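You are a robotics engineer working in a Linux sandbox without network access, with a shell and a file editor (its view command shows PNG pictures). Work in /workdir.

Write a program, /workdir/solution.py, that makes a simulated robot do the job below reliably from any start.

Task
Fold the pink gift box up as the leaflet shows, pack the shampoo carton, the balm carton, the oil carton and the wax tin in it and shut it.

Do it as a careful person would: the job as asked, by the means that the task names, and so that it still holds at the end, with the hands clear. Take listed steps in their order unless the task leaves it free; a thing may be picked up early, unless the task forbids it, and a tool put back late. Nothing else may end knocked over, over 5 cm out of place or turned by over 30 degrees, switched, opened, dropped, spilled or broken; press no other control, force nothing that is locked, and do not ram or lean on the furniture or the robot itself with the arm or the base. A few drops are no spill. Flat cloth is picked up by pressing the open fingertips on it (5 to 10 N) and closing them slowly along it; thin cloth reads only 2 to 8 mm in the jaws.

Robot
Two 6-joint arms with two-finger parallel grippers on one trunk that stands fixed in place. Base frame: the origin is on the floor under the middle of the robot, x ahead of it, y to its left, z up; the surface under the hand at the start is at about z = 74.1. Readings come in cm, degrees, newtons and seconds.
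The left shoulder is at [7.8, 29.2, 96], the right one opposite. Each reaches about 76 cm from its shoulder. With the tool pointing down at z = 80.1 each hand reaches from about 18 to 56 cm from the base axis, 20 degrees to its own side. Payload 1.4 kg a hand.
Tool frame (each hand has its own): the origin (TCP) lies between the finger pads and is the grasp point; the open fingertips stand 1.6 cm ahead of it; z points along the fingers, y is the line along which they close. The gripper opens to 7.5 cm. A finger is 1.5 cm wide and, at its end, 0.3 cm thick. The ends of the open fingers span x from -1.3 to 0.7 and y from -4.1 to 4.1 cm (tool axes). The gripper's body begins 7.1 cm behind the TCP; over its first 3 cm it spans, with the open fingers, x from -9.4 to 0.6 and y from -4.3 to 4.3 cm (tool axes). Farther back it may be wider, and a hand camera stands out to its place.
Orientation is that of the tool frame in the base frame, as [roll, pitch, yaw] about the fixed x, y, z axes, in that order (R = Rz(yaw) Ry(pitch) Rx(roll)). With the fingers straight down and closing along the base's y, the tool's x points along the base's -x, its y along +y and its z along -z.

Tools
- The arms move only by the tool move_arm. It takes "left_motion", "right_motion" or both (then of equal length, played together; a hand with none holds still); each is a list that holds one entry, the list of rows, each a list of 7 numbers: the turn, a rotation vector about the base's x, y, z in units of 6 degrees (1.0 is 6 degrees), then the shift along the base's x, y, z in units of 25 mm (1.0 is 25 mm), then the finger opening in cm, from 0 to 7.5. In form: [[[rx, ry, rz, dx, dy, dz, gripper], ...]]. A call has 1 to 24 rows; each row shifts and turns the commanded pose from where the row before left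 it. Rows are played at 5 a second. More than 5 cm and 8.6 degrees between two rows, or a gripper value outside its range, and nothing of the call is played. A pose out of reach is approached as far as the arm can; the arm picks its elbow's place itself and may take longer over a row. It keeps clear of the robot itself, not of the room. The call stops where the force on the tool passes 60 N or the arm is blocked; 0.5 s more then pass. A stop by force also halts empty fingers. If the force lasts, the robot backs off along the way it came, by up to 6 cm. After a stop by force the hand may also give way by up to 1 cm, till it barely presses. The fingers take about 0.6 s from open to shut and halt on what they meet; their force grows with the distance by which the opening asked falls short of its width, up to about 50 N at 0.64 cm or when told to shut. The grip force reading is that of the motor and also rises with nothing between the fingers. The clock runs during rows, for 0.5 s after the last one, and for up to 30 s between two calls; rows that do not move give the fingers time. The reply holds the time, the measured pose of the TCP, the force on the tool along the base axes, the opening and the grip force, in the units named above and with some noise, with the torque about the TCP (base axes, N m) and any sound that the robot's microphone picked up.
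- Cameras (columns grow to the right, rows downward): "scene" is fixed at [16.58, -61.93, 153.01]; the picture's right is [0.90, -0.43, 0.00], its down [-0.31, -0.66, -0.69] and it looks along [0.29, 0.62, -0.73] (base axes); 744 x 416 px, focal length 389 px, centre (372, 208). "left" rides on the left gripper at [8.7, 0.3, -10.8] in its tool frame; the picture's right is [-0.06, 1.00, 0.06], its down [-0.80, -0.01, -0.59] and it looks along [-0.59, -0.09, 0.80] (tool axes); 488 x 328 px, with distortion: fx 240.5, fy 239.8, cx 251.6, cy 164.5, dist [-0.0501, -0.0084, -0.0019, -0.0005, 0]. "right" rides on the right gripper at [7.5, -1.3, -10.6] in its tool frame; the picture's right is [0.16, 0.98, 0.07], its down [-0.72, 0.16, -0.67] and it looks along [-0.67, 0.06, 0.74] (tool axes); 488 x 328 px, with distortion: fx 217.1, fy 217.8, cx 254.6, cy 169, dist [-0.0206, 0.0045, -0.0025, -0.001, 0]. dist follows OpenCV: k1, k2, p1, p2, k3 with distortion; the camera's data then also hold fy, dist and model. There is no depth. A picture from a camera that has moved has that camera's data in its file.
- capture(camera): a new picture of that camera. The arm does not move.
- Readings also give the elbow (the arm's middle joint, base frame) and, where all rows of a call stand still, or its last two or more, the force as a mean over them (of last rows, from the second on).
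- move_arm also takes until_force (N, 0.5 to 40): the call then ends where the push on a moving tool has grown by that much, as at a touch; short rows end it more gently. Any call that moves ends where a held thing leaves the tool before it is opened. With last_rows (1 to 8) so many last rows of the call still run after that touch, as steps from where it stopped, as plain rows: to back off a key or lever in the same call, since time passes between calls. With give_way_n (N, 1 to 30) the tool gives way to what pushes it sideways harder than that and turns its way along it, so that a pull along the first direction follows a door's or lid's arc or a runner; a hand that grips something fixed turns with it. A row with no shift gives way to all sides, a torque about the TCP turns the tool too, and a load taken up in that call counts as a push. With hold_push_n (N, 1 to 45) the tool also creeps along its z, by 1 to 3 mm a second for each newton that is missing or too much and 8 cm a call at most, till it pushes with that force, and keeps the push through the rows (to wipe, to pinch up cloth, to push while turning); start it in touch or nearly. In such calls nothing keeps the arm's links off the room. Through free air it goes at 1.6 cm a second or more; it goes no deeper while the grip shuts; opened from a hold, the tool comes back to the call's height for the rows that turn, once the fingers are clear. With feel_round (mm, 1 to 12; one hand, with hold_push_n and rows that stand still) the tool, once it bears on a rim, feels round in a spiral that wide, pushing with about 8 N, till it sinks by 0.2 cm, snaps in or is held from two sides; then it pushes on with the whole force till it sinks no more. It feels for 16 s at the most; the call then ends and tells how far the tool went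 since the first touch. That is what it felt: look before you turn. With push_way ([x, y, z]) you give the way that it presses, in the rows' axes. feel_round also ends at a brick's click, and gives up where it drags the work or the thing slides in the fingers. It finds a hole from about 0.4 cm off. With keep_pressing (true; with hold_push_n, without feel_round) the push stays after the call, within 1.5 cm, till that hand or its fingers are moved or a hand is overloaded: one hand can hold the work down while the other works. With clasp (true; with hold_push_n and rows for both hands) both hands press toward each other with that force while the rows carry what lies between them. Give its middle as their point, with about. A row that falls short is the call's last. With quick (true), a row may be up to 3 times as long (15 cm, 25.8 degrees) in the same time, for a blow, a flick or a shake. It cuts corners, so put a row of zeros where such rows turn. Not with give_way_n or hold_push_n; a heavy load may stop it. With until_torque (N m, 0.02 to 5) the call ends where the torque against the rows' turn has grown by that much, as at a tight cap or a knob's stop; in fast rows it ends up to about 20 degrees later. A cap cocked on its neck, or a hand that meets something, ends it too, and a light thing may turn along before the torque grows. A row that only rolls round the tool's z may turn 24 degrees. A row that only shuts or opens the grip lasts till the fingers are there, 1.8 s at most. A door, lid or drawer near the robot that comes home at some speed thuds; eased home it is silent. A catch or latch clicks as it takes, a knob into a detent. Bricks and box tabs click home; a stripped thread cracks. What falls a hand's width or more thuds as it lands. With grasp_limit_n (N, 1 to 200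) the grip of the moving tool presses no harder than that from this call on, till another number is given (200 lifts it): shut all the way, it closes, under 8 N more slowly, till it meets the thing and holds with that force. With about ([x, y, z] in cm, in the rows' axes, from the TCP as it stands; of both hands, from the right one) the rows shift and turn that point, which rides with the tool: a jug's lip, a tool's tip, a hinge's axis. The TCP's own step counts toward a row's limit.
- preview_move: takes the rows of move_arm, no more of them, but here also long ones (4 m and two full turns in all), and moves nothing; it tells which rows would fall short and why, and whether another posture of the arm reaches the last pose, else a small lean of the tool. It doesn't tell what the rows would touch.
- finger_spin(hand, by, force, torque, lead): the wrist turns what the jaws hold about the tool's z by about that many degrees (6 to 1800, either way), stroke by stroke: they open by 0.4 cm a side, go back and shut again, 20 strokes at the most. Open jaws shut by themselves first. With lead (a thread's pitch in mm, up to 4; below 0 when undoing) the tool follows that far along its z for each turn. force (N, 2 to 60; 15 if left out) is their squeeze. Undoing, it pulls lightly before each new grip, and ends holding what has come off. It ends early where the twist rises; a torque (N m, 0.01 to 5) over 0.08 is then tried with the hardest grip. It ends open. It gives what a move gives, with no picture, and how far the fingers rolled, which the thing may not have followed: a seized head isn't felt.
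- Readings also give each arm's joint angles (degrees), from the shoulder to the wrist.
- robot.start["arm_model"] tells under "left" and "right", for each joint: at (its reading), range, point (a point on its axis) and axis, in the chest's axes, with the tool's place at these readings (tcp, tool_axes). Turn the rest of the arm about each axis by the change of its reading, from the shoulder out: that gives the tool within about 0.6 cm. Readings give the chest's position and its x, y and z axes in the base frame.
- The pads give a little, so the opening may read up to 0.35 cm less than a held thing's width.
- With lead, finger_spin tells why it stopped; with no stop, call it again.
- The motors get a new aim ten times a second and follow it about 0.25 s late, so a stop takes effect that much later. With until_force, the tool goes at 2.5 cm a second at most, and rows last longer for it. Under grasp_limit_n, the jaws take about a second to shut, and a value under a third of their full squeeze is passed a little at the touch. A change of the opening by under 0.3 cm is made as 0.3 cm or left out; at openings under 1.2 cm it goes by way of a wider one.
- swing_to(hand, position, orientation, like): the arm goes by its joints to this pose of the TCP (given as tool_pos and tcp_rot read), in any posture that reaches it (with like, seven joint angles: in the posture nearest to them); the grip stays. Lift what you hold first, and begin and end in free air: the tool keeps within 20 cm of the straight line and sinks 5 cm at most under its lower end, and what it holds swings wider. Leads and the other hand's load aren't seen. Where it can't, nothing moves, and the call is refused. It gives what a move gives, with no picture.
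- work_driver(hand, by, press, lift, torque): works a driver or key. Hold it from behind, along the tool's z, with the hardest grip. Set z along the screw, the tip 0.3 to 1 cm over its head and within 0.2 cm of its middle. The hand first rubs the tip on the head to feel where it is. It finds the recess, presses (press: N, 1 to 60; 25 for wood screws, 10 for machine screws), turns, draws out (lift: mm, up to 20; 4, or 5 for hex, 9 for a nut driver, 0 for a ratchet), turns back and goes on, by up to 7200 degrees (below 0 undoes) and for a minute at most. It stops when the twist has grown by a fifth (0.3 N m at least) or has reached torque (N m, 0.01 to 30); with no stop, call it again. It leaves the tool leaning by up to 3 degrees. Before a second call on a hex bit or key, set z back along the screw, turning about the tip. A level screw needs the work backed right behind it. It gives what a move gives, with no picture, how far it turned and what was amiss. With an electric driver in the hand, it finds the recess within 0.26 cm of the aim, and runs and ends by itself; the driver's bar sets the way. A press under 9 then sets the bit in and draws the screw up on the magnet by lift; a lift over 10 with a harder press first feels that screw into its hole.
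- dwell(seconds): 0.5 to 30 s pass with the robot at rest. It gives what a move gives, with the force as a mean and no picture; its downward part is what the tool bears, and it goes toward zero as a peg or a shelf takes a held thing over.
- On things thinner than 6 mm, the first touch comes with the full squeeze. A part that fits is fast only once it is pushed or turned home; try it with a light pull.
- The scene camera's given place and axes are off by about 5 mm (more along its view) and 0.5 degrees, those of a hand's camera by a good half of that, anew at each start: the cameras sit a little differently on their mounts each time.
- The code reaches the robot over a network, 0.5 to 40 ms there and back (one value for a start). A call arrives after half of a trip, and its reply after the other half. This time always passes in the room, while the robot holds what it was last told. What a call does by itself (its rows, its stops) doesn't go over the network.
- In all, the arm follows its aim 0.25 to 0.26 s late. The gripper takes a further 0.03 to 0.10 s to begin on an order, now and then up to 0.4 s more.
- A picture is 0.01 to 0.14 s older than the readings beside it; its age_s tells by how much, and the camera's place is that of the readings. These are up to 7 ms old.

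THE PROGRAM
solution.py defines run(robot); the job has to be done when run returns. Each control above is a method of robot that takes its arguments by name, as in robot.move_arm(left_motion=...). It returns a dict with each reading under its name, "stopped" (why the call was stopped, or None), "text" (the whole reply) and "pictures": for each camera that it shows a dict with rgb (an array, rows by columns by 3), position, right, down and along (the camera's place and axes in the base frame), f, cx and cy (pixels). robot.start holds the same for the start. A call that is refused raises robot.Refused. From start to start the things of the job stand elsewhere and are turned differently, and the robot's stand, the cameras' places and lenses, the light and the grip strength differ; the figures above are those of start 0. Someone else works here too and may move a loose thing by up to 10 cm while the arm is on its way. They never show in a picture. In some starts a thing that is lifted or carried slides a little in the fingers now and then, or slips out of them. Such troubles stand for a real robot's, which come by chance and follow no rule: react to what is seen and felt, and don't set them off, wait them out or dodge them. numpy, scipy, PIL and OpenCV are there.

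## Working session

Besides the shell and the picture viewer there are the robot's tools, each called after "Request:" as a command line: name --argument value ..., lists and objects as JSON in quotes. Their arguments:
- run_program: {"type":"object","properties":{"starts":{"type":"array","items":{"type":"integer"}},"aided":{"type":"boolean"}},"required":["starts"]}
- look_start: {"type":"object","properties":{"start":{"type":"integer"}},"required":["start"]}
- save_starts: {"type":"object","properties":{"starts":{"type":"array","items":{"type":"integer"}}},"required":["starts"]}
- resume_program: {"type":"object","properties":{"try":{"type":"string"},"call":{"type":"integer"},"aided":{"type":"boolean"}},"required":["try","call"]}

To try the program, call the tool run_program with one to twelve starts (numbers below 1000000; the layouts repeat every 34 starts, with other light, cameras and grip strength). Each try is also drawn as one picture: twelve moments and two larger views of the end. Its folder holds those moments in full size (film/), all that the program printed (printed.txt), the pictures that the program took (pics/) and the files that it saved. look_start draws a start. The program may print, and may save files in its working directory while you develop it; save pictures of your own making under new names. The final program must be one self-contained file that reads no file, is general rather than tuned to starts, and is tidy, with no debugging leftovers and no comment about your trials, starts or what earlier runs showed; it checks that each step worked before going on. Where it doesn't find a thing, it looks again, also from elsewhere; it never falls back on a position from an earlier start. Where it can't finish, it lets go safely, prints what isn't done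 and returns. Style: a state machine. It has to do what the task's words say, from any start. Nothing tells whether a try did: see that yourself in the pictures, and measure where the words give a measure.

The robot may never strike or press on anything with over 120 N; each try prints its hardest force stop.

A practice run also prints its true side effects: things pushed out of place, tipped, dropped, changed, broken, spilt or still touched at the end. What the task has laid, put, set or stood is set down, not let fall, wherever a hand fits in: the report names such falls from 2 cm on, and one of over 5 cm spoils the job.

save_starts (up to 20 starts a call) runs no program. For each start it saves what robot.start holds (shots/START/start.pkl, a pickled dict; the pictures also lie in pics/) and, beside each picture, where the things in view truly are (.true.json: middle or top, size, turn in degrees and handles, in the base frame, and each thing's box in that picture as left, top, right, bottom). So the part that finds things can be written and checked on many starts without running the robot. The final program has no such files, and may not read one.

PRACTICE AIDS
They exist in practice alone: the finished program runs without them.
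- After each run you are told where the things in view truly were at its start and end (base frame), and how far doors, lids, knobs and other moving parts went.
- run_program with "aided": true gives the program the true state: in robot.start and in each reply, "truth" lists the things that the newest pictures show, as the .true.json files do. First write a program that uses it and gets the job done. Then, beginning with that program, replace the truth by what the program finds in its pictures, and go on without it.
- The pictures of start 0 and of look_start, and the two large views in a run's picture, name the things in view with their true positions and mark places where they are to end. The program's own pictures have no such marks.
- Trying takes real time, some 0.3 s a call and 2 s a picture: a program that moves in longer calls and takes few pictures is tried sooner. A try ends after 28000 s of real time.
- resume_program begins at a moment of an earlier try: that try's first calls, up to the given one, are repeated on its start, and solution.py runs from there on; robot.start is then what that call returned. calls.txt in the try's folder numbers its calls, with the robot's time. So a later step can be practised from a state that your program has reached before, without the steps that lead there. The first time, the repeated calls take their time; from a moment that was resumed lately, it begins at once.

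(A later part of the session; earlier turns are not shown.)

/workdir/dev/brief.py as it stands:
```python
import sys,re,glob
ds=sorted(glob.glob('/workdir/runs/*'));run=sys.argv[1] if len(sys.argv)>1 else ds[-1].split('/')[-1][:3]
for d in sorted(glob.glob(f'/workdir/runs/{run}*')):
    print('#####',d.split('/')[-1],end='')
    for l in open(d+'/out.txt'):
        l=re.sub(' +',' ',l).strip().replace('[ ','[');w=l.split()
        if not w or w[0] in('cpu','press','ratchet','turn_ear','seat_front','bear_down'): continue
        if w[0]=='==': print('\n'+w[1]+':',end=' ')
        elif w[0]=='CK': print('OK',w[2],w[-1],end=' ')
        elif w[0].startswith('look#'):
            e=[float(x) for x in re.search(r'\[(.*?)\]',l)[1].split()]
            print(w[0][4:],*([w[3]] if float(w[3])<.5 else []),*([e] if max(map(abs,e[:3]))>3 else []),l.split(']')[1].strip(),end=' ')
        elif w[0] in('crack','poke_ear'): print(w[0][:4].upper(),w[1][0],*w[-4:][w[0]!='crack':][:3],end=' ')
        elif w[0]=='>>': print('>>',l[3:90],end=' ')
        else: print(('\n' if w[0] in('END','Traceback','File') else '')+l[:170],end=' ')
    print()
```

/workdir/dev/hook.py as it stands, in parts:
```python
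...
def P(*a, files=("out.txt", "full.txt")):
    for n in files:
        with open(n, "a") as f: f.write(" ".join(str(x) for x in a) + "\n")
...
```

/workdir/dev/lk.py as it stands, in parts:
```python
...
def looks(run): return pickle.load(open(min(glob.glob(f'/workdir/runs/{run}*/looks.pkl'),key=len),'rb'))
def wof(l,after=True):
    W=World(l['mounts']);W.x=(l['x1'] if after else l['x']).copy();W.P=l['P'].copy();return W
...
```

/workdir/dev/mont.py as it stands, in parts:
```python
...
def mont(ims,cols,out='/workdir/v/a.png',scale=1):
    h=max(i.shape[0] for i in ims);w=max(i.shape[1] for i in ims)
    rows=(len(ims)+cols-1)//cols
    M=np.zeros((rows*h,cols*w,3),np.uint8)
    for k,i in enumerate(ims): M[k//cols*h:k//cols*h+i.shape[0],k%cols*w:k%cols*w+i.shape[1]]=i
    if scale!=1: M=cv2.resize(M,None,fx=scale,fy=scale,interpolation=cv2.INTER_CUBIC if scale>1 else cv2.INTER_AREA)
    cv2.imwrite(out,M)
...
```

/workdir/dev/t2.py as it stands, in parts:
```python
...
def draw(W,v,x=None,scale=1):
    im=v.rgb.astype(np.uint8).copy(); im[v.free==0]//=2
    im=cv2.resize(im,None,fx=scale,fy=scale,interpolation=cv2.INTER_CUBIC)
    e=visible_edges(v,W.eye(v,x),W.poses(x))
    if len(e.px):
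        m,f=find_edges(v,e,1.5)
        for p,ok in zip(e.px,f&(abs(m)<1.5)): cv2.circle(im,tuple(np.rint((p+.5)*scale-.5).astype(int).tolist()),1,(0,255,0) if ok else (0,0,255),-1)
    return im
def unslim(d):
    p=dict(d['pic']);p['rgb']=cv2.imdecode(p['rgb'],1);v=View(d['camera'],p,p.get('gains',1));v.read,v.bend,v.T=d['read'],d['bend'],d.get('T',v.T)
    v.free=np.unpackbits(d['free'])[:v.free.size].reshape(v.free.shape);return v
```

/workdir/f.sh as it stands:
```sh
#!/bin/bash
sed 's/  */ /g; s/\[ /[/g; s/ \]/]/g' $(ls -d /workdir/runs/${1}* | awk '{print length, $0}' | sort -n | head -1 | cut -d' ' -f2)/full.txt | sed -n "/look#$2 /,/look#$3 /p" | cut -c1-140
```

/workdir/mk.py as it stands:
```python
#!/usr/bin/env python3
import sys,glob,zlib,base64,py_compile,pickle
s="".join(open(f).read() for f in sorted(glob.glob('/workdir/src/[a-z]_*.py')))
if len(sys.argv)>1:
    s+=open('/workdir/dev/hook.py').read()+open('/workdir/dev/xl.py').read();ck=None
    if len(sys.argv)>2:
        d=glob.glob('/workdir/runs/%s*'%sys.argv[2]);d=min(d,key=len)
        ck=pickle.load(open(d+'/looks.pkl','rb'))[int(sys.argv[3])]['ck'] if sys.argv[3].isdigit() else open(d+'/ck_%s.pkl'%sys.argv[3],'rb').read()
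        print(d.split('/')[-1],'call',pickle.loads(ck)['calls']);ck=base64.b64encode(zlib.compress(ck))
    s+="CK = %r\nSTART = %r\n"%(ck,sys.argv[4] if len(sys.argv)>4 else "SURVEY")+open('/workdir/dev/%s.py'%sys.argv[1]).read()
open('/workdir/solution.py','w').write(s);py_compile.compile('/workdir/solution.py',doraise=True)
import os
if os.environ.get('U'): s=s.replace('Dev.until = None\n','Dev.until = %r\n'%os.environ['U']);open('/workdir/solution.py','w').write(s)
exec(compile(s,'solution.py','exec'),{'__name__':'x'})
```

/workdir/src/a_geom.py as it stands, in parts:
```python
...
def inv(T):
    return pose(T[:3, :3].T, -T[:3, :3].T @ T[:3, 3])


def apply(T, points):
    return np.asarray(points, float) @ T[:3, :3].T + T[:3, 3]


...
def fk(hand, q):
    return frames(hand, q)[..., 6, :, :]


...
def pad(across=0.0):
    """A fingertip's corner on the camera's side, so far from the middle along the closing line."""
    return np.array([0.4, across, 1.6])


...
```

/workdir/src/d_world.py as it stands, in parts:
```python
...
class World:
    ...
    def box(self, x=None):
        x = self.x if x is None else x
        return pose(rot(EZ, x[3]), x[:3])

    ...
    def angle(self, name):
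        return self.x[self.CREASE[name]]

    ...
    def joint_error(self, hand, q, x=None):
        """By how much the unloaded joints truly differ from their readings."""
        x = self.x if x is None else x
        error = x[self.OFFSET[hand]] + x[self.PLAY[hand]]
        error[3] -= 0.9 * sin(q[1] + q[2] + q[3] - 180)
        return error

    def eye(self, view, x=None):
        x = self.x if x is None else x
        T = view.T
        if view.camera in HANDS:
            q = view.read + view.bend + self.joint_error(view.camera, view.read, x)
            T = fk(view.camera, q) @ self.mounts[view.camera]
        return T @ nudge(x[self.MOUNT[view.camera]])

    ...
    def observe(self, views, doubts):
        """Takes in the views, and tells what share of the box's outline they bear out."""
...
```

```bash
cd /workdir && python3 dev/brief.py 082_start22 | cut -c1-330 | tail -n 22; ./f.sh 082_start22 97 101 | head -75
```

```text
##### 082_start22
survey: OK c24 box=44.0,9.3,171,t0 
fold_side: CRAC l 90 -3 4.7 #4 s+:10/12 #5 s+:27/27 #6 s+:37/35 #7 s+:41/39 #8 s+:62/62 #9 be+:-11/-9 fe+:-13/-9 s+:81/82 #10 be+:-18/-18 fe+:-18/-18 s+:87/88 #11 be+:-5/-18 fe+:-1/-18 s+:92/88 OK c121 box=44.2,9.3,171,t0 
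fold_side: #12 fe+:0/-18 CRAC l -90 19 4.7 #13 0.32 fe+:0/-18 #14 0.38 fe+:2/-18 s-:-2/0 CRAC l -90 19 4.7 #15 0.26 fe+:2/-18 #16 0.38 fe+:2/-18 s-:-2/0 CRAC l -90 19 4.7 #17 0.26 fe+:2/-18 #18 0.39 fe+:2/-18 s-:-2/0 CRAC l -90 19 4.7 #19 0.26 fe+:2/-18 #20 0.37 fe+:2/-18 s-:0/0 CRAC l -90 19 4.7 #21 0.26 fe+:2/-18 #22 0.37 fe+:
recover: #41 fe+:2/-18 s-:0/0 #42 fe+:2/-18 s-:0/0 
fold_side: drag [37.6 8. 187. ] #43 fe+:3/-18 #44 fe+:2/-18 #45 fe+:2/-18 #46 fe+:2/-18 CRAC l -90 4 4.7 #47 fe+:2/-18 #48 fe+:2/-18 s-:4/10 CRAC l -90 4 4.7 #49 fe+:3/-18 s-:4/10 #50 fe+:3/-18 s-:-4/17 CRAC l -90 4 4.7 #51 fe+:3/-18 s-:-3/17 #52 fe+:3/-18 s-:-4/22 CRAC l -90 4 4.7 #53 fe+:3/-18 s-:-3/22 #54 fe+:3/-18 s-:7/26 CR
fold_ears: #62 fe+:2/-18 POKE l 90 0 36 #63 fe+:2/-18 #64 fe+:47/47 #65 0.49  #66 fe+:88/90 POKE r -90 0 36 #69 be+:44/44 #71 be+:79/92 #72 be+:79/92 #73 be+:79/92 #74 be+:94/96 POKE l 90 0 36 #77 fe-:42/43 #79 fe-:89/91 drag [37.6 8. 187. ] POKE r -90 -12 36 #84 be-:39/39 #85 fe+:85/90 #86 be-:72/92 #87 be-:73/92 #88 fe+:85/90 
fold_front: CRAC l -90 -3 5.1 #91 front:3/0 rim:0/0 inner:0/4 #93 front:2/0 rim:0/0 inner:0/4 scoop_front left front -2 -90 12 curl_front left front -2 -90 12 SETBACK the front wall did not come up curl_front ['fold_front', 'f', 'curl_front'] 
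recover: #94 front:6/0 rim:-4/1 inner:-4/4 #95 front:1/0 rim:3/1 inner:2/4 
fold_front: CRAC l -90 12 5.1 #97 front:1/0 rim:5/1 inner:5/11 #98 inner:5/11 #99 front:2/0 rim:3/1 inner:3/11 scoop_front left front -2 -90 12 curl_front left front -2 -90 12 #100 front:23/22 rim:37/60 inner:39/13 roll_front left front -2 -90 12 SETBACK the front wall did not roll over seat_front ['fold_front', 'f', 'seat_front
recover: #101 front:49/47 rim:44/26 inner:45/67 #102 front:49/47 rim:43/26 inner:44/67 
fold_front: #103 rim:42/26 inner:52/67 #104 front:48/47 rim:42/26 inner:50/67 roll_front left front -2 -90 12 SETBACK the front wall did not roll over seat_front ['fold_front', 'f', 'seat_front'] 
recover: #105 front:51/49 rim:43/22 inner:43/67 #106 front:50/49 rim:42/22 inner:44/67 
fold_front: #107 rim:40/22 inner:49/67 #108 front:48/49 rim:41/22 inner:49/67 roll_front left front -2 -90 12 SETBACK the front wall did not roll over seat_front ['fold_front', 'f', 'seat_front'] 
recover: #109 front:51/49 rim:40/20 inner:41/67 #110 front:49/49 rim:41/20 inner:43/67 
fold_front: #111 rim:39/20 inner:49/67 #112 front:48/49 rim:40/20 inner:49/67 roll_front left front -2 -90 12 SETBACK the front wall did not roll over seat_front ['fold_front', 'f', 'seat_front'] 
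recover: #113 front:52/50 rim:36/20 inner:37/70 #114 front:51/50 rim:40/20 inner:41/70 
fold_front: #115 rim:40/20 inner:50/70 #116 front:50/50 rim:41/20 inner:49/70 roll_front left front -2 -90 12 >> stopped in row 10 (left hand): the held thing left the tool; the commanded pose is now  SETBACK the front wall did not roll over seat_front ['fold_front', 'f', 'seat_front'] 
recover: #117 front:51/50 rim:43/20 inner:44/70 #118 front:51/50 rim:39/20 inner:41/70 
END call 1130 t=1540 be+=95 fe+=90 s+=83 front=50 rim=20 inner=70 s-=89 be-=96 fe-=91 box=40.1,5.0,-178,t0 
 look#97 c855 ls 0.59 [-1.4 1.3 0.4 363.5] front:1/0 rim:5/1 inner:5/11
 l [1.6 -15.9 7.5] m [0.2 -0.2 0.] F [0 0 1] g7.5/0 
 r [2.9 5.2 7.7] m [-0.1 0.2 0.2] F [0 0 -1] g6.0/0 
 l [-1.8 -8.7 11.] m [0.2 -0.1 0.] F [0 1 1] g3.0/0 
 look#98 c861 lrs 0.69 [-1.3 1.2 0.4 363.5] inner:5/11
 press right [3.0, 5.0, 0.3] 240 35 6.0 26
 r [3. 5. 1.5] m [-0. -0. 0.2] F [-1 -1 -1] g6.0/0 
 r [2.9 5.1 1.4] m [-0.1 0.1 0.1] F [-1 0 -1] g6.0/0 
 r [3.3 5.2 0.2] m [0.3 0.2 -0.1] F [-2 -2 -28] g6.0/0 
 l [-2. -18.5 11.1] m [-0.1 -0.1 -0.] F [0 0 0] g3.0/0 
 look#99 c868 ls 0.66 [-1.3 1.1 0.4 363.5] front:2/0 rim:3/1 inner:3/11
 scoop_front left front -2 -90 12
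 l [-2.1 -18.6 0.9] m [-0.1 0. 0.3] F [1 0 -1] g3.0/0 
 l [-1.8 -18.6 0.6] m [0.2 0. 0.] F [2 1 1] g3.0/0 
 l [-1.6 -18.6 0.5] m [0.4 -0. -0.1] F [-1 0 0] g3.0/0 
 l [-1.5 -18.7 0.] m [0.5 0.1 0.] F [0 0 -5] g2.9/0 
 l [-1.5 -17.5 1.3] m [0.5 -0.8 -0.1] F [2 6 -1] g3.0/3 rim=6 inner=17
 l [-1.5 -17.1 2.3] m [0.5 -0.8 -0.] F [2 6 1] g3.0/2 front=2 rim=10 inner=22
 l [-1.6 -16.4 3.4] m [0.4 -0.5 0.2] F [0 5 -1] g3.0/2 front=6 rim=13 inner=28
 l [-1.8 -15.3 4.5] m [0.2 -0.1 0.1] F [-2 5 0] g3.0/2 front=14 rim=16 inner=31
 l [-1.7 -14.5 5.3] m [0.3 -0.3 -0.1] F [0 5 -1] g3.0/2 front=20
 l [-1.7 -13.6 6.2] m [0.3 -0.1 0.1] F [-1 5 -2] g3.0/2 front=29 rim=18 box=40.8,6.1,-174,t0
 l [-1.8 -12.3 7.3] m [0.2 0.1 0.4] F [-1 4 -2] g3.0/1 front=41
 l [-1.8 -10.7 8.1] m [0.2 0.2 0.5] F [-3 3 -2] g3.0/1 front=56 rim=15 inner=28
 l [-1.9 -9. 8.4] m [0.1 0.2 0.4] F [-2 2 -1] g3.0/0 front=70 inner=26
 l [-2. -7.5 8.5] m [-0. 0.1 0.4] F [-2 1 -1] g3.0/0 front=80 rim=13
 curl_front left front -2 -90 12
 l [-2.3 -11.6 3.6] m [-0.3 -0.1 0.1] F [0 0 0] g3.2/0 front=38 rim=6 inner=15
 l [-2.2 -11.3 3.2] m [-0.2 -0.1 0.] F [0 1 0] g2.5/0 
 l [-2. -11.5 3.] m [-0. -0.2 -0.2] F [1 -1 1] g1.5/0 
 l [-2. -11.4 3.] m [-0. -0.1 -0.2] F [2 0 -2] g0.3/31 front=44 rim=9 inner=4
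 l [-2.1 -11.6 2.9] m [-0.1 0.3 0.3] F [-1 -5 -4] g0.3/31 front=42 rim=11
 l [-2.1 -11.8 2.7] m [-0.1 0.3 0.4] F [1 -3 -5] g0.3/32 front=38 rim=14
 l [-2.1 -11.9 2.4] m [-0.1 0.3 0.4] F [1 -3 -6] g0.3/33 front=34 rim=18
 l [-2.1 -12. 2.2] m [-0.1 0.3 0.5] F [0 -2 -8] g0.3/34 front=31 rim=20
 l [-2.1 -12.3 1.7] m [-0.1 0.2 0.3] F [1 -4 -8] g0.3/35 front=25 rim=27 inner=6
 l [-2. -12.4 1.1] m [-0. 0.2 0.1] F [0 -2 -8] g0.4/32 front=15 rim=36
 l [-2. -12.5 0.5] m [-0. 0.1 0.1] F [1 0 -9] g0.4/33 front=8 rim=44
 l [-2.2 -12.5 0.6] m [-0.2 0.1 0.4] F [-1 1 -20] g0.3/29 front=0 rim=112 inner=4
 l [-2. -11.7 3.7] m [-0. -1. -0.1] F [-1 4 0] g0.3/30 front=41 rim=65 inner=8
 l [-1.9 -11.3 10.4] m [0.1 0. -0.1] F [-2 2 1] g3.5/0 front=22 rim=60 inner=13
 l [-2.2 -18.6 11.1] m [-0.2 -0. -0.1] F [1 -1 0] g2.9/0 
 look#100 c900 ls 0.86 [-1.4 1.1 0.4 363.4] front:23/22 rim:37/60 inner:39/13
 roll_front left front -2 -90 12
 l [-2.2 -14.8 9.3] m [-0.2 -0. -0.1] F [0 -1 0] g5.5/0 
 l [-2. -14.8 4.4] m [-0. -0. 0.1] F [0 0 -1] g5.5/0 
 l [-1.8 -6.6 6.] m [0.2 0.4 0.5] F [0 1 -1] g5.5/0 front=58 rim=83 inner=16
 l [-1.8 -9.6 2.7] m [0.2 -1.3 0.1] F [-1 9 -6] g5.2/19 rim=81 inner=20
 l [-1.8 -8.9 3.] m [0.2 -0.6 0.6] F [0 7 -10] g5.2/19 fe+=98 front=66
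 l [-1.9 -8.3 3.2] m [0.1 -0. 1.] F [-2 6 -14] g5.2/19 fe+=104 s+=86 front=70 rim=83 inner=23
 l [-1.9 -7.5 3.4] m [0.1 0.8 1.4] F [-2 5 -16] g5.2/19 fe+=112 front=76 rim=80
 seat_front left front -2 -90 12
 l [-1.9 -7.4 3.4] m [0.1 0.9 2.5] F [-3 3 -12] g5.2/17 fe+=121 s+=91 front=84 rim=74 inner=30
 l [-2. -6.6 3.5] m [0. 1.7 2.4] F [-1 0 -10] g5.1/30 fe+=119 rim=72 inner=32
 l [-1.9 -7.4 3.3] m [0.1 0.9 2.4] F [-3 3 -14] g5.1/28 rim=67 inner=39
 l [-2. -7. 3.4] m [-0. 1.3 2.3] F [-2 0 -9] g4.4/37 fe+=107 s+=88 rim=4 inner=108
 l [-1.9 -7.9 3.3] m [0.1 0.4 2.4] F [-3 3 -12] g4.4/37 
 l [-2. -7.1 3.3] m [-0. 1.2 2.2] F [-2 0 -9] g4.4/50 fe+=104 front=82 rim=2 inner=112
 l [-2. -8. 3.3] m [0. 0.3 2.4] F [-2 3 -14] g4.4/50 
 l [-2. -7.2 3.3] m [-0. 1.1 2.2] F [-2 1 -8] g4.3/50 fe+=101
 l [-1.9 -8.1 3.2] m [0.1 0.2 2.3] F [-4 3 -12] g4.3/50 
 l [-2. -7.3 3.3] m [-0. 1. 2.2] F [-2 1 -7] g4.3/49 fe+=99 front=80 rim=4
 l [-1.7 -9.6 1.2] m [0.3 -1.3 0.1] F [0 2 -2] g4.4/1 fe+=90 front=72 rim=22 inner=67
 l [-1.7 -8. 1.] m [-0.1 -0.6 -0.1] F [-1 1 0] g4.4/0 front=69
 l [-1.5 -10.2 1.7] m [0.5 -1.3 -0.1] F [0 2 1] g6.8/1 front=66 rim=26
SETBACK the front wall did not roll over seat_front ['fold_front', 'f', 'seat_front']
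 cpu 18
== recover
 l [-1.6 -7.1 1.6] m [-0.1 -0.3 0.1] F [0 0 0] g6.8/0 front=62
 r [2.9 5.1 0.5] m [-0.4 0. 0.3] F [1 0 0] g6.0/0 
 l [-1.5 -7.2 1.5] m [0.1 -0.2 -0.] F [-1 1 0] g7.5/0 front=57
 r [2.5 5. 0.6] m [-0.4 -0. 0.1] F [2 2 1] g7.5/0 s+=82
 l [-1.4 -7.4 9.5] m [0.1 -0.2 -0.1] F [0 0 0] g7.5/0 front=47
 r [2.3 5.1 7.5] m [-0.2 0.1 -0.1] F [0 0 2] g7.5/0 
 l [3.2 -29.4 17.5] m [0.2 0.2 0.1] F [1 0 0] g7.5/0 
```

```bash
cd /workdir && ./f.sh 082_start22 108 109 | head -16; for r in runs/082_start{0,10,16} runs/079_start{4,8,11,12}; do echo $r; sed 's/  */ /g; s/\[ /[/g; s/ \]/]/g' $r/full.txt | grep -A8 "^ roll_front" | sed -n 4,8p | cut -c1-120; done
```

```text
 look#108 c994 ls 0.78 [-1.2 1.1 0.4 362.7] front:48/49 rim:41/22 inner:49/67
 roll_front left front -2 -90 12
 l [-1.9 -12.6 9.4] m [0.1 -0. 0.1] F [0 0 -1] g5.5/0 
 l [-1.8 -12.7 5.2] m [0.2 -0.1 0.1] F [0 -1 0] g5.5/0 
 l [-1.8 -12.7 5.] m [0.2 -0. -0.1] F [-1 0 -1] g5.5/0 
 l [-1.8 -12.7 5.] m [0.2 -0.1 -0.1] F [0 0 0] g5.5/0 
 l [-2. -6.1 6.1] m [-0. 0.8 0.8] F [0 2 -1] g5.5/0 front=62 rim=34 inner=69
 l [-2.1 -9.5 2.4] m [-0.1 -1.2 -0.3] F [0 7 -3] g4.9/14 front=60 rim=16 inner=91
 l [-2.1 -9.1 2.6] m [-0.1 -0.8 0.2] F [-1 7 -7] g4.7/18 front=65 rim=9 inner=101
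 l [-2.2 -8.4 2.9] m [-0.2 -0.1 0.7] F [-2 5 -11] g4.7/17 fe+=98 s+=85 front=71 inner=103
 l [-2.2 -7.7 3.] m [-0.2 0.6 1.] F [-2 4 -10] g4.7/17 fe+=105 front=77 rim=7
 seat_front left front -2 -90 12
 l [-2.1 -7.7 3.] m [-0.1 0.6 2.1] F [-2 2 -10] g4.7/18 fe+=113 s+=88 front=84
 l [-2.2 -6.8 3.] m [-0.2 1.5 1.9] F [-2 1 -8] g4.7/29 fe+=111 rim=3 inner=106
 l [-2.1 -7.6 3.] m [-0.1 0.7 2.1] F [-2 2 -11] g4.7/29 
 l [-2.2 -6.9 3.] m [-0.2 1.4 1.9] F [-3 1 -6] g4.7/40 fe+=109 rim=1 inner=108
runs/082_start0
 r [-0.1 -14.8 4.2] m [-0.1 0.1 -0.1] F [-1 1 0] g5.5/0 
 r [-0.2 -14.8 4.1] m [-0.2 0.1 -0.2] F [0 0 0] g5.5/0 
 r [0.2 -6.5 6.6] m [0.2 0.6 0.8] F [-1 1 -1] g5.5/0 inner=13 rim=76 front=64
 r [0.2 -8.2 3.2] m [0.2 0.1 0.5] F [0 5 -1] g4.7/2 fe-=94 rim=70 front=88 fe+=100
 r [0.3 -7.9 3.2] m [0.3 0.4 0.8] F [3 6 -7] g4.1/1 fe-=97 inner=20 rim=74 front=91 s+=87 fe+=102
runs/082_start10
 r [0.1 -14.8 4.8] m [0.1 0.1 0.5] F [2 -1 -5] g5.5/0 
 r [0.2 -14.7 4.8] m [0.2 0.1 0.5] F [1 1 -3] g5.5/0 
 r [0.2 -6.9 5.5] m [0.2 0.1 -0.2] F [-1 1 -1] g5.5/0 inner=19 rim=76 front=74
 r [0.1 -8.2 2.2] m [0.1 0.1 -0.4] F [0 4 -1] g4.7/3 inner=24 fe-=101 front=87 s-=88 fe+=100 s+=88
 r [0.1 -8.1 2.3] m [0.1 0.2 -0.1] F [0 4 -6] g4.1/3 inner=27 rim=85 fe-=94 front=89 s-=90 fe+=96 s+=90
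runs/082_start16
 r [-0.2 -14.8 4.3] m [-0.2 -0.1 0.] F [1 0 0] g5.5/0 
 r [-0.2 -14.7 4.3] m [-0.2 -0. 0.] F [1 0 0] g5.5/0 
 r [0.1 -6.7 6.3] m [0.1 0.3 0.5] F [-2 2 1] g5.5/0 front=72 rim=69 inner=16
 r [0.1 -8.4 3.1] m [0.1 -0.1 0.4] F [1 4 -3] g4.6/3 front=84 rim=74 inner=19 box=42.3,-7.9,3,t0
 r [0.2 -7.9 3.1] m [0.2 0.4 0.7] F [0 4 -2] g4.2/0 fe-=98 s-=88 front=91 rim=78
runs/079_start4
 r [1.6 -9. 3.3] m [-0.4 -0.5 -0.7] F [-1 4 0] g7.5/2 front=74
 r [1.7 -9.1 3.8] m [-0.3 -0.5 -0.2] F [2 2 0] g4.8/1 front=76
 r [1.7 -8.1 3.9] m [-0.3 0.2 0.] F [-3 5 1] g4.5/2 fe-=95 front=90
 r [1.8 -8. 4.] m [-0.2 0.3 0.6] F [0 3 -3] g4.4/0 fe-=98 rim=66
 r [1.8 -8.1 3.7] m [-0.2 0.2 0.8] F [-1 3 -4] g3.9/0 s-=88 rim=78 inner=20
runs/079_start8
 r [1.5 -9.3 3.3] m [-0.5 -0.7 -0.7] F [-2 2 3] g7.5/2 front=72
 r [1.7 -8.6 4.1] m [-0.3 -0.1 0.] F [1 2 -1] g4.7/0 front=84
 r [1.8 -8.1 4.1] m [-0.2 0.2 0.2] F [0 4 0] g4.5/0 front=91 fe+=97
 r [1.9 -8. 3.9] m [-0.1 0.3 0.6] F [0 4 -2] g4.4/1 rim=68 inner=12
 r [2. -8. 3.2] m [0. 0.3 0.2] F [1 4 -2] g4.0/1 fe-=94 s+=90 rim=90 fe+=95
runs/079_start11
 r [0.2 -14.1 0.2] m [0.2 0.1 -0.1] F [-2 1 -4] g7.5/0 
 r [0.2 -14. 0.2] m [0.2 0.2 -0.1] F [-1 1 0] g7.5/0 
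 r [-0.1 -9.6 3.2] m [-0.1 -1. -0.8] F [0 5 1] g7.5/2 front=65
 r [-0. -8.9 3.9] m [-0. -0.3 -0.1] F [0 3 0] g4.7/0 front=78
 r [-0.1 -8.1 3.9] m [-0.1 0.2 0.] F [-1 3 0] g4.4/1 front=91 fe+=95
runs/079_start12
 r [1.7 -9. 3.] m [-0.3 -0.4 -1.1] F [1 4 2] g7.5/2 front=74
 r [1.8 -8.9 3.6] m [-0.2 -0.4 -0.4] F [3 1 0] g4.7/0 front=80
 r [1.7 -8.2 3.7] m [-0.3 0.1 -0.2] F [0 3 -1] g4.4/1 rim=57 front=91
 r [1.8 -8.1 3.7] m [-0.2 0.2 0.3] F [0 4 -1] g4.4/1 inner=14 fe-=93 rim=67
 r [1.8 -8.1 3.5] m [-0.2 0.2 0.6] F [0 3 -5] g3.9/1 inner=18 rim=80 s-=88 fe+=94 s+=88
```

```bash
cd /workdir && ./f.sh 082_start22 9 14 | grep -v "^ r \[" | cut -c1-120 | awk 'NR<2 || NR>12' | head -40; python3 dev/lk.py 082_start22 11 12 13; cat dev/lk.py | head -40
```

```text
 look#9 c104 ls 0.72 [-1.7 1.1 0.2 2.6] be+:-11/-9 fe+:-13/-9 s+:81/82
 l [10.3 -1.2 7.4] m [0.1 -0. -0.1] F [0 0 1] g7.5/0 
 look#11 c121 lrs 0.78 [-1.7 1.1 0.2 2.8] be+:-5/-18 fe+:-1/-18 s+:92/88
CK fold_side c121 t=156 be+=-18 fe+=-18 s+=88 box=44.2,9.3,171,t0
 cpu 12
== fold_side
 l [-10.5 -5.9 7.7] m [0.2 0.1 0.2] F [1 0 0] g7.5/0 
 look#12 c125 lrs 0.76 [-1.7 1.2 0.2 2.7] fe+:0/-18
 crack left side- 6 -90 19 4.7 26
 l [-6.9 -6. 2.5] m [-0. -0. 0.] F [2 0 0] g7.5/0 
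 look#13 c127 l 0.32 [-1.7 1.2 0.2 2.7] fe+:0/-18
 l [-7. -6. 1.1] m [-0.2 -0. 0.] F [0 1 0] g7.5/0 
 l [-6.8 -6.1 0.8] m [0.1 -0.1 -0.3] F [1 -1 0] g7.5/0 
 l [-6.7 -6.1 0.9] m [0.2 -0.1 -0.2] F [-1 0 0] g7.5/0 
 l [-7.3 -6.1 0.8] m [-0.5 -0.1 0.5] F [3 -2 -8] g7.5/0 
 l [-7.7 -6.3 0.6] m [-0.8 -0.3 0.3] F [-4 0 -28] g7.4/0 
 l [-7.6 -6.2 0.5] m [-0.7 -0.2 0.2] F [-5 0 -27] g7.4/0 
 l [-7.5 -6.1 0.4] m [-0.6 -0.1 0.1] F [-6 1 -27] g7.4/0 
 l [-7.3 -6.1 0.3] m [-0.5 -0.1 0.] F [-5 0 -26] g7.4/0 
 l [-7.3 -6. 0.2] m [-0.4 -0. -0.1] F [-4 1 -26] g7.4/0 
 l [-7.6 -6.3 0.2] m [-0.7 -0.3 -0.1] F [-3 1 -25] g6.8/8 
 l [-6.3 -5.6 -0.1] m [2. 0.4 -0.4] F [3 -1 -23] g5.2/0 
 l [-6.3 -5.5 -0.] m [2. 0.5 -0.3] F [1 0 -24] g6.3/0 
 l [-6.8 -6.2 2.6] m [-0.1 -0.2 0.1] F [0 0 1] g7.5/0 
 l [-6.9 -5.8 3.2] m [0. 0.2 0.2] F [0 0 0] g7.5/0 
 look#14 c144 ls 0.38 [-1.8 1.1 0.3 2.7] fe+:2/-18 s-:-2/0
exec(open('/workdir/dev/t2.py').read())
def looks(run): return pickle.load(open(min(glob.glob(f'/workdir/runs/{run}*/looks.pkl'),key=len),'rb'))
def wof(l,after=True):
    W=World(l['mounts']);W.x=(l['x1'] if after else l['x']).copy();W.P=l['P'].copy();return W
if __name__=="__main__" and len(sys.argv)>2:
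    L=looks(sys.argv[1]);ims=[]
    for a in sys.argv[2:]:
        i=int(a.rstrip('lrsp'));cams=a[len(str(i)):]
        for d in L[i]['views']:
            if d['camera'][0] in cams or not cams.strip('p'):
                v=unslim(d);im=v.rgb.astype(np.uint8) if 'p' in cams else draw(wof(L[i]),v)
                if v.camera=='scene':
                    c=v.project(v.T,L[i]['x'][:3]+(0,4,3)).astype(int);x0=int(np.clip(c[0]-122,0,744-244));y0=int(np.clip(c[1]-82,0,416-164))
                    im=cv2.resize(v.rgb.astype(np.uint8),None,fx=2,fy=2,interpolation=cv2.INTER_CUBIC) if 'p' in cams else draw(wof(L[i]),v,scale=2);im=im[2*y0:2*y0+328,2*x0:2*x0+488]
                ims.append(lab(im,f'{i}{v.camera[0]}'))
    mont(ims,3)
```

View /workdir/v/a.png

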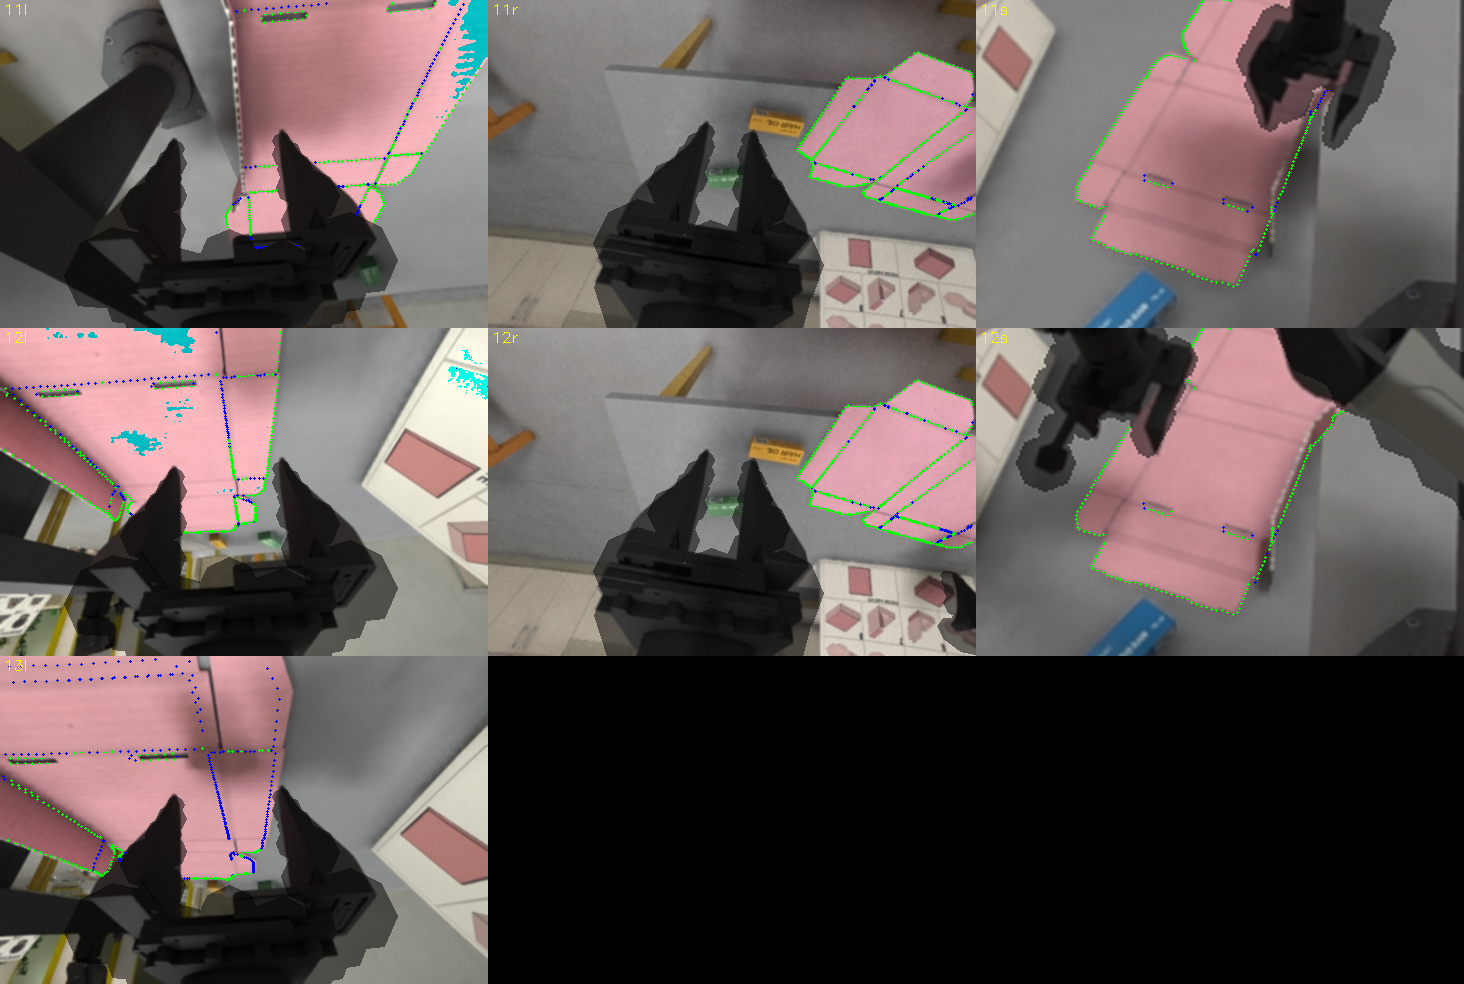

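```bash
cd /workdir && cat src/c_view.py | sed -n 70,159p; cat dev/ve.py | head -50
```

```text
        return px, self.shows(px) & (apply(inv(eye), cells)[..., 2] > 3)

    def grey_gains(self, eye, z):
        """The gains of red, green and blue that make the table grey."""
        px, seen = self.table_pixels(eye, z)
        colours = sample(self.rgb, px)[seen & (abs(GRID[..., 0] - 46) < 17) & (abs(GRID[..., 1]) < 45)] + 1
        colours = colours[colours[:, 1] > 0.6 * np.median(colours[:, 1])]
        grey = np.median(colours[np.argsort(colours[:, 0] / colours[:, 1])[len(colours) // 10:len(colours) // 3]], 0)
        return grey.mean() / grey

    def shows(self, px):
        """Whether these pixels lie in the picture with no arm in front."""
        ij = np.clip(np.rint(px), 0, self.size - 1).astype(int)
        return ((px > 3) & (px < self.size - 4)).all(-1) & (self.free[ij[..., 1], ij[..., 0]] > 0)

    def hide_balls(self, eye, places, radii):
        ring = rot(EZ, np.arange(0, 360, 45))[:, :, 0]
        for p, r in zip(apply(inv(eye), places), radii):
            if p[2] > r:
                across = unit(np.cross(EY, p))
                self.hide(self.lens(p + r * ring[:, :2] @ [across, np.cross(unit(p), across)]))

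    def hide(self, px):
        cv2.fillConvexPoly(self.free, cv2.convexHull(np.clip(px, -3000, 3000).astype(np.int32)), 0)


def likeness(view, eye, foldings):
    """For each folding of the box: how well its panels cover the pink, each with one shade."""
    pitch = 2 if view.camera == "scene" else 5
    px = np.mgrid[:view.size[0]:pitch, :view.size[1]:pitch].reshape(2, -1).T
    rays, middle = view.rays(eye, px), apply(foldings[0]["floor"], (0, 7, 4)) - eye[:3, 3]
    near = view.shows(px) & (norm(np.cross(rays, middle)) < 28 * norm(rays))
    (columns, rows), targets = px[near].T, eye[:3, 3] + rays[near]
    pink, shade = view.tinted(PINK)[rows, columns], 1.5 * np.log(view.bright[rows, columns] + 10)
    moving = [name for name in NAMES if name == "floor" or not np.allclose(foldings[0][name], foldings[-1][name])]
    depths, scores = np.vstack([hits(foldings[0], eye[:3, 3], targets), np.full(len(pink), 1e3)]), []
    for poses in foldings:
        depths[[NAMES.index(name) for name in moving]] = hits({name: poses[name] for name in moving}, eye[:3, 3], targets)
        seen = depths.argmin(0)
        shades = np.bincount(seen, shade * pink) / np.maximum(np.bincount(seen, pink), 1)
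        misfit = np.where(seen < len(NAMES), np.where(pink, np.minimum((shade - shades[seen]) ** 2, 0.7), 1), pink)
        scores.append(-0.6 * pitch * misfit.sum())
    return np.array(scores)


Edges = namedtuple("Edges", "panel place px normal length scored")


def visible_edges(view, eye, poses):
    """The edge samples at which this view should show pink giving way to something else, or a scored line."""
    T = np.array([poses[name] for name in NAMES])[EDGE_PANEL]
    R, origin = T[:, :3, :3], eye[:3, 3]
    middle = np.einsum("nij,nj->ni", R, EDGE_PLACE) + T[:, :3, 3]
    out = np.einsum("nij,nj->ni", R, EDGE_OUT)
    facing = ((origin - middle) * R[:, :, 2]).sum(1) / norm(origin - middle)
    face = R[:, :, 2] * np.sign(facing)[:, None]
    place = middle + MID * face
    px = view.project(eye, place)
    along = view.project(eye, place + 0.6 * np.cross(face, out)) - px
    length = norm(along) + 1e-6
    normal = along[:, ::-1] * (-1, 1) / length[:, None]
    depth = apply(inv(eye), place)[:, 2]
    k = np.flatnonzero((depth > 3) & (abs(facing) > 0.12) & view.shows(px))
    k = k[(1 - hits(poses, origin, place[k]).min(0)) * depth[k] < 0.3]
    beyond = place[k] + (2.5 * depth[k] / view.f[0])[:, None] * normal[k] @ eye[:3, :2].T
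    cut_width = ((view.project(eye, place[k] - BOARD * face[k]) - px[k]) * normal[k]).sum(1)
    past = hits(poses, origin, beyond).min(0)
    scored = ~EDGE_CUT[k] & (facing[k] > 0.3) & (abs(1 - past) * depth[k] < 0.6) & (view.camera != "scene")
    shown = np.isinf(past) | scored | (EDGE_CUT[k] & (cut_width > 1.4))
    k = k[shown]
    return Edges(EDGE_PANEL[k], place[k], px[k], normal[k], length[k] * np.where(scored[shown], 0.5, 1), scored[shown])


def find_edges(view, edges, reach):
    """How far along each normal the nearest drop in pink, or dark line, lies (pixels), and whether there is one."""
    far = int(2 * np.max(reach)) + 4
    steps = np.arange(-far, far + 1)
    lines = edges.px[:, None] + steps[None, :, None] * edges.normal[:, None]
    pink = sample(view.pink, lines)
    level = max(np.percentile(pink.max(1), 65), 15)
    pink = np.minimum(pink, 1.3 * level) / level
    drop = pink[:, :-2] - pink[:, 2:]
    shade = np.pad(np.log(sample(view.bright, lines) + 10), ((0, 0), (2, 2)), "edge")
    groove = np.minimum(shade[:, :-6], shade[:, 6:]) - shade[:, 3:-3]
    drop[edges.scored] = 0.5 * np.tanh(10 * groove[edges.scored])
    score = drop * view.shows(lines[:, 1:-1]) * np.exp(-0.5 * (steps[1:-1] / (np.reshape(reach, (-1, 1)) + 1)) ** 2)
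    score[:, 1:-1] *= (drop[:, 1:-1] >= drop[:, 2:]) & (drop[:, 1:-1] >= drop[:, :-2]) & (drop[:, 1:-1] > 0.17)
    i, j = np.arange(len(drop)), score[:, 2:-2].argmax(1) + 2
    a, b, c = drop[i, j - 1], drop[i, j], drop[i, j + 1]
    return steps[j + 1] + np.clip(0.5 * (c - a) / np.maximum(2 * b - a - c, 1e-3), -0.5, 0.5), score[i, j] > 0
exec(open('/workdir/dev/vs.py').read().split("\nif __name__")[0].replace('split("if __name__")','split("\\nif __name__")'))
from multiprocessing import Pool
def kind(L):
    n=list(L['doubts'])[0].strip('+-');return 'ear' if 'ear' in n else n
def one(L):
    W=wof(L,False);views=[unslim(v) for v in L['views']];d=dict(L['doubts'])
    if views[0].camera=='pinned':
        views[0].camera=views[1].camera
        if 'r' in MODE and len(d)==1: d={k:(0,100) for k in d}
        n=list(d)[0]
        if n in SIDES and W.angle(n)>50: d={n: (32, 96), f"front ear{n[-1]}&back ear{n[-1]}": (-44, 0)}
    W.update(views,d)
    return keyerr(W.angle,L['ang'],"&".join(d).split("&"))
if __name__=='__main__':
    if sys.argv[1]=='make':
        out=[]
        for d in sorted(sum([glob.glob(f'/workdir/runs/{r}*') for r in sys.argv[2:]],[])):
            for i,L in enumerate(pickle.load(open(d+'/looks.pkl','rb'))):
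                if not L['doubts']: continue
                if '072' in d:
                    q=L['doubts'];L['doubts']=FRONT_RANGES if 'rim' in q else {k:(min(v),min(max(v),102 if 'ear' in k else 120)) for k,v in q.items()}
                L.pop('ck',None);L['id']=(d.split('/')[-1],i);L['err']=max(map(abs,keyerr(lambda k:L['x1'][World.CREASE[k]],L['ang'],"&".join(L['doubts']).split("&"))))
                if L['err']>5.5 or i%4==0: out.append(L)
        pickle.dump(out,open('/workdir/v/doubts.pkl','wb'));print(len(out));sys.exit()
    MODE=sys.argv[1];LINES='l' in MODE;D=[L for L in pickle.load(open('/workdir/v/doubts.pkl','rb')) if len(sys.argv)<3 or kind(L) in sys.argv[2:]]
    E=Pool(2).map(one,D);M=np.array([max(map(abs,e)) for e in E]);K=np.array([kind(L) for L in D])
    print(MODE,*[f"{k}({(K==k).sum()}) {np.median(M[K==k]):.1f}/{(M[K==k]>5.5).sum()}/{(M[K==k]>12).sum()}" for k in sorted(set(K))])
    if 'v' in MODE: print(*[f"{L['id'][0][1:3]}.{L['id'][0][9:]}#{L['id'][1]}{kind(L)}{np.round(e).astype(int).tolist()}".replace(' ','') for L,e,m in zip(D,E,M) if m>10])
```

```bash
cd /workdir && ./mk.py && cat > dev/q1.py <<'E'
exec(open('/workdir/dev/lk.py').read().split('if __name__')[0])
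np.set_printoptions(precision=2,suppress=True,linewidth=200)
L=looks('082_start22')
print(L[13].keys())
for i in (2,3,4,9,10,11,12,13,14):
    l=L[i];x=l['x1'];print(i,'box',x[:4],'off',x[18:24],'play',x[30:36],'mnt',x[42:48])
print('sd',np.sqrt(np.diag(L[13]['P']))[[0,1,2,3,*range(18,24),*range(30,36),*range(42,48)]])
for k in (0,1,2,4,8):
    l=L[13];W=wof(l,False);vs=[unslim(d) for d in l['views']]
    i=W.PLAY['left'];W.P[i,i]+=(k*W.PLAY_SD)**2
    m=W.observe(vs,{});m2=W.observe(vs,{})
    v=vs[0];T=inv(W.box())@fk('left',v.read+v.bend+W.joint_error('left',v.read))
    print(k,round(m,2),round(m2,2),W.x[30:36],apply(T,pad()),[round(W.angle(n),1) for n in ('side+','side-')])
E
python3 dev/q1.py
```

```text
dict_keys(['views', 'ck', 'x', 'P', 'x1', 'doubts', 'ang', 'box', 'things', 'mounts', 'call'])
2 box [ 42.44  10.53  73.36 173.57] off [-2.56  0.11  1.9   4.56  0.89  4.52] play [-0.12  0.11  0.02  0.07  0.19  0.03] mnt [-0.1  -0.09  0.09  0.03 -0.39 -0.13]
3 box [ 42.4   10.53  73.6  173.59] off [-2.58 -0.01  1.53  5.17  0.87  4.52] play [-0.16  0.24  0.03  0.05  0.14 -0.15] mnt [-0.1  -0.11  0.11 -0.04 -0.4  -0.12]
4 box [ 42.75  10.22  73.72 173.31] off [-2.51  0.2   1.1   5.51  0.84  4.64] play [-0.1  -0.02 -0.01  0.24  0.01 -0.05] mnt [-0.1  -0.11  0.01 -0.1  -0.4  -0.03]
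9 box [ 42.39  10.36  73.67 173.56] off [-2.38  0.01  1.19  5.81  1.11  4.8 ] play [-0.03 -0.07  0.02  0.29  0.03 -0.07] mnt [-0.06 -0.17  0.12 -0.25 -0.57 -0.16]
10 box [ 42.47  10.38  73.66 173.69] off [-2.37 -0.    1.22  5.8   1.14  4.81] play [ 0.05 -0.09  0.05  0.15  0.18  0.02] mnt [-0.06 -0.17  0.13 -0.25 -0.58 -0.16]
11 box [ 42.49  10.43  73.65 173.76] off [-2.41 -0.    1.22  5.79  1.13  4.79] play [ 0.05 -0.08 -0.07 -0.01 -0.01  0.05] mnt [-0.05 -0.17  0.13 -0.25 -0.58 -0.16]
12 box [ 42.53  10.45  73.69 173.68] off [-2.4  -0.01  1.21  5.96  1.13  4.8 ] play [ 0.24  0.13  0.49  0.9  -0.52  0.3 ] mnt [-0.06 -0.18  0.13 -0.31 -0.55 -0.15]
13 box [ 42.53  10.45  73.7  173.68] off [-2.39 -0.01  1.21  5.97  1.13  4.79] play [ 0.25  0.02  0.43  0.97 -0.43  0.13] mnt [-0.06 -0.18  0.13 -0.31 -0.56 -0.15]
14 box [ 42.42  10.38  73.76 173.67] off [-2.35 -0.12  1.14  6.13  1.16  4.88] play [-0.14 -0.47 -0.36  0.68  0.03  0.05] mnt [-0.05 -0.19  0.13 -0.34 -0.6  -0.18]
sd [0.07 0.11 0.1  0.17 0.18 0.14 0.16 0.19 0.14 0.29 0.16 0.17 0.2  0.24 0.24 0.2  0.05 0.03 0.04 0.13 0.21 0.19]
0 0.33 0.32 [ 0.28  0.01  0.45  0.99 -0.42  0.1 ] [-10.47  -5.89   2.3 ] [np.float64(89.1), np.float64(-0.1)]
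1 0.37 0.37 [ 0.57  0.3   0.89  0.98 -0.84  0.26] [-10.04  -5.59   1.88] [np.float64(89.5), np.float64(-0.1)]
2 0.38 0.39 [ 0.58  0.2   1.17  0.8  -0.93  0.29] [-10.01  -5.56   1.85] [np.float64(89.7), np.float64(-0.1)]
4 0.38 0.39 [ 0.53 -0.39  2.19  0.12 -0.93  0.38] [-9.98 -5.62  1.91] [np.float64(89.7), np.float64(-0.1)]
8 0.49 0.5 [ 0.31 -4.94  9.71 -4.78 -0.21  1.42] [-9.67 -6.09  2.47] [np.float64(89.3), np.float64(-0.1)]
```

```bash
cd /workdir && cat > dev/q1.py <<'E'
exec(open('/workdir/dev/lk.py').read().split('if __name__')[0])
np.set_printoptions(precision=2,suppress=True,linewidth=200)
L=looks('082_start22');ims=[]
for n in (12,13,15,47):
    l=L[n];W=wof(l,False);vs=[unslim(d) for d in l['views'] if d['camera']=='left'][:1];x0=W.x.copy()
    for k in range(3):
        i=W.MOUNT['left'];W.P[i,i]+=np.array([1,1,1,2,2,2])**2
        m=W.observe(vs,{})
    v=vs[0];E0=inv(W.box())@W.eye(v,x0);E1=inv(W.box())@W.eye(v)
    print(n,round(m,2),'d',W.x[42:48]-x0[42:48],'q',v.read,'bend',v.bend,'cam',E0[:3,3],E1[:3,3],l['box'])
    ims.append(lab(draw(W,v),str(n)))
mont(ims[:3],3)
E
python3 dev/q1.py
```

```text
12 0.71 d [-1.27  0.12  0.06 -0.15  0.4  -0.54] q [ 18.08  57.11  51.88  60.82  70.25 -84.97] bend [ 0.1  -0.15  0.17 -0.16  0.08  0.1 ] cam [-11.52 -17.83  16.69] [-10.21 -17.79  16.68] {'name': 'pink gift box', 'centre': [44.2, 9.3, 73.6], 'size': [18.3, 16.3, 0.3], 'yaw': 171.0, 'tilt': 0, 'foot_top_z': [73.5, 73.8]}
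13 0.53 d [-1.48  0.33 -0.29  0.29  1.67  0.73] q [ 17.49  67.36  44.01  61.33  69.82 -85.5 ] bend [ 0.09 -0.14  0.18 -0.16 -0.01  0.1 ] cam [-12.28 -17.91  11.07] [-10.81 -18.09  11.53] {'name': 'pink gift box', 'centre': [44.2, 9.3, 73.6], 'size': [18.3, 16.3, 0.3], 'yaw': 171.0, 'tilt': 0, 'foot_top_z': [73.5, 73.8]}
15 0.53 d [-1.88 -0.15  0.51 -0.11  0.92 -0.38] q [ 17.9   67.66  45.24  61.13  69.36 -85.29] bend [ 0.03 -0.12  0.15 -0.15  0.04 -0.1 ] cam [-12.34 -17.92  10.98] [-10.41 -17.65  10.6 ] {'name': 'pink gift box', 'centre': [44.2, 9.3, 73.6], 'size': [18.3, 16.3, 0.3], 'yaw': 171.0, 'tilt': 0, 'foot_top_z': [73.5, 73.8]}
47 0.68 d [-0.7  -0.14 -0.16 -0.09  0.82  0.28] q [ 30.75  63.59  51.91  57.45  83.31 -59.66] bend [ 0.1  -0.16  0.01  0.06  0.11 -0.05] cam [-12.6   -8.98  14.14] [-11.92  -9.24  14.17] {'name': 'pink gift box', 'centre': [39.1, 7.1, 73.6], 'size': [18.3, 16.3, 0.3], 'yaw': -175.0, 'tilt': 0, 'foot_top_z': [73.5, 73.8]}
```

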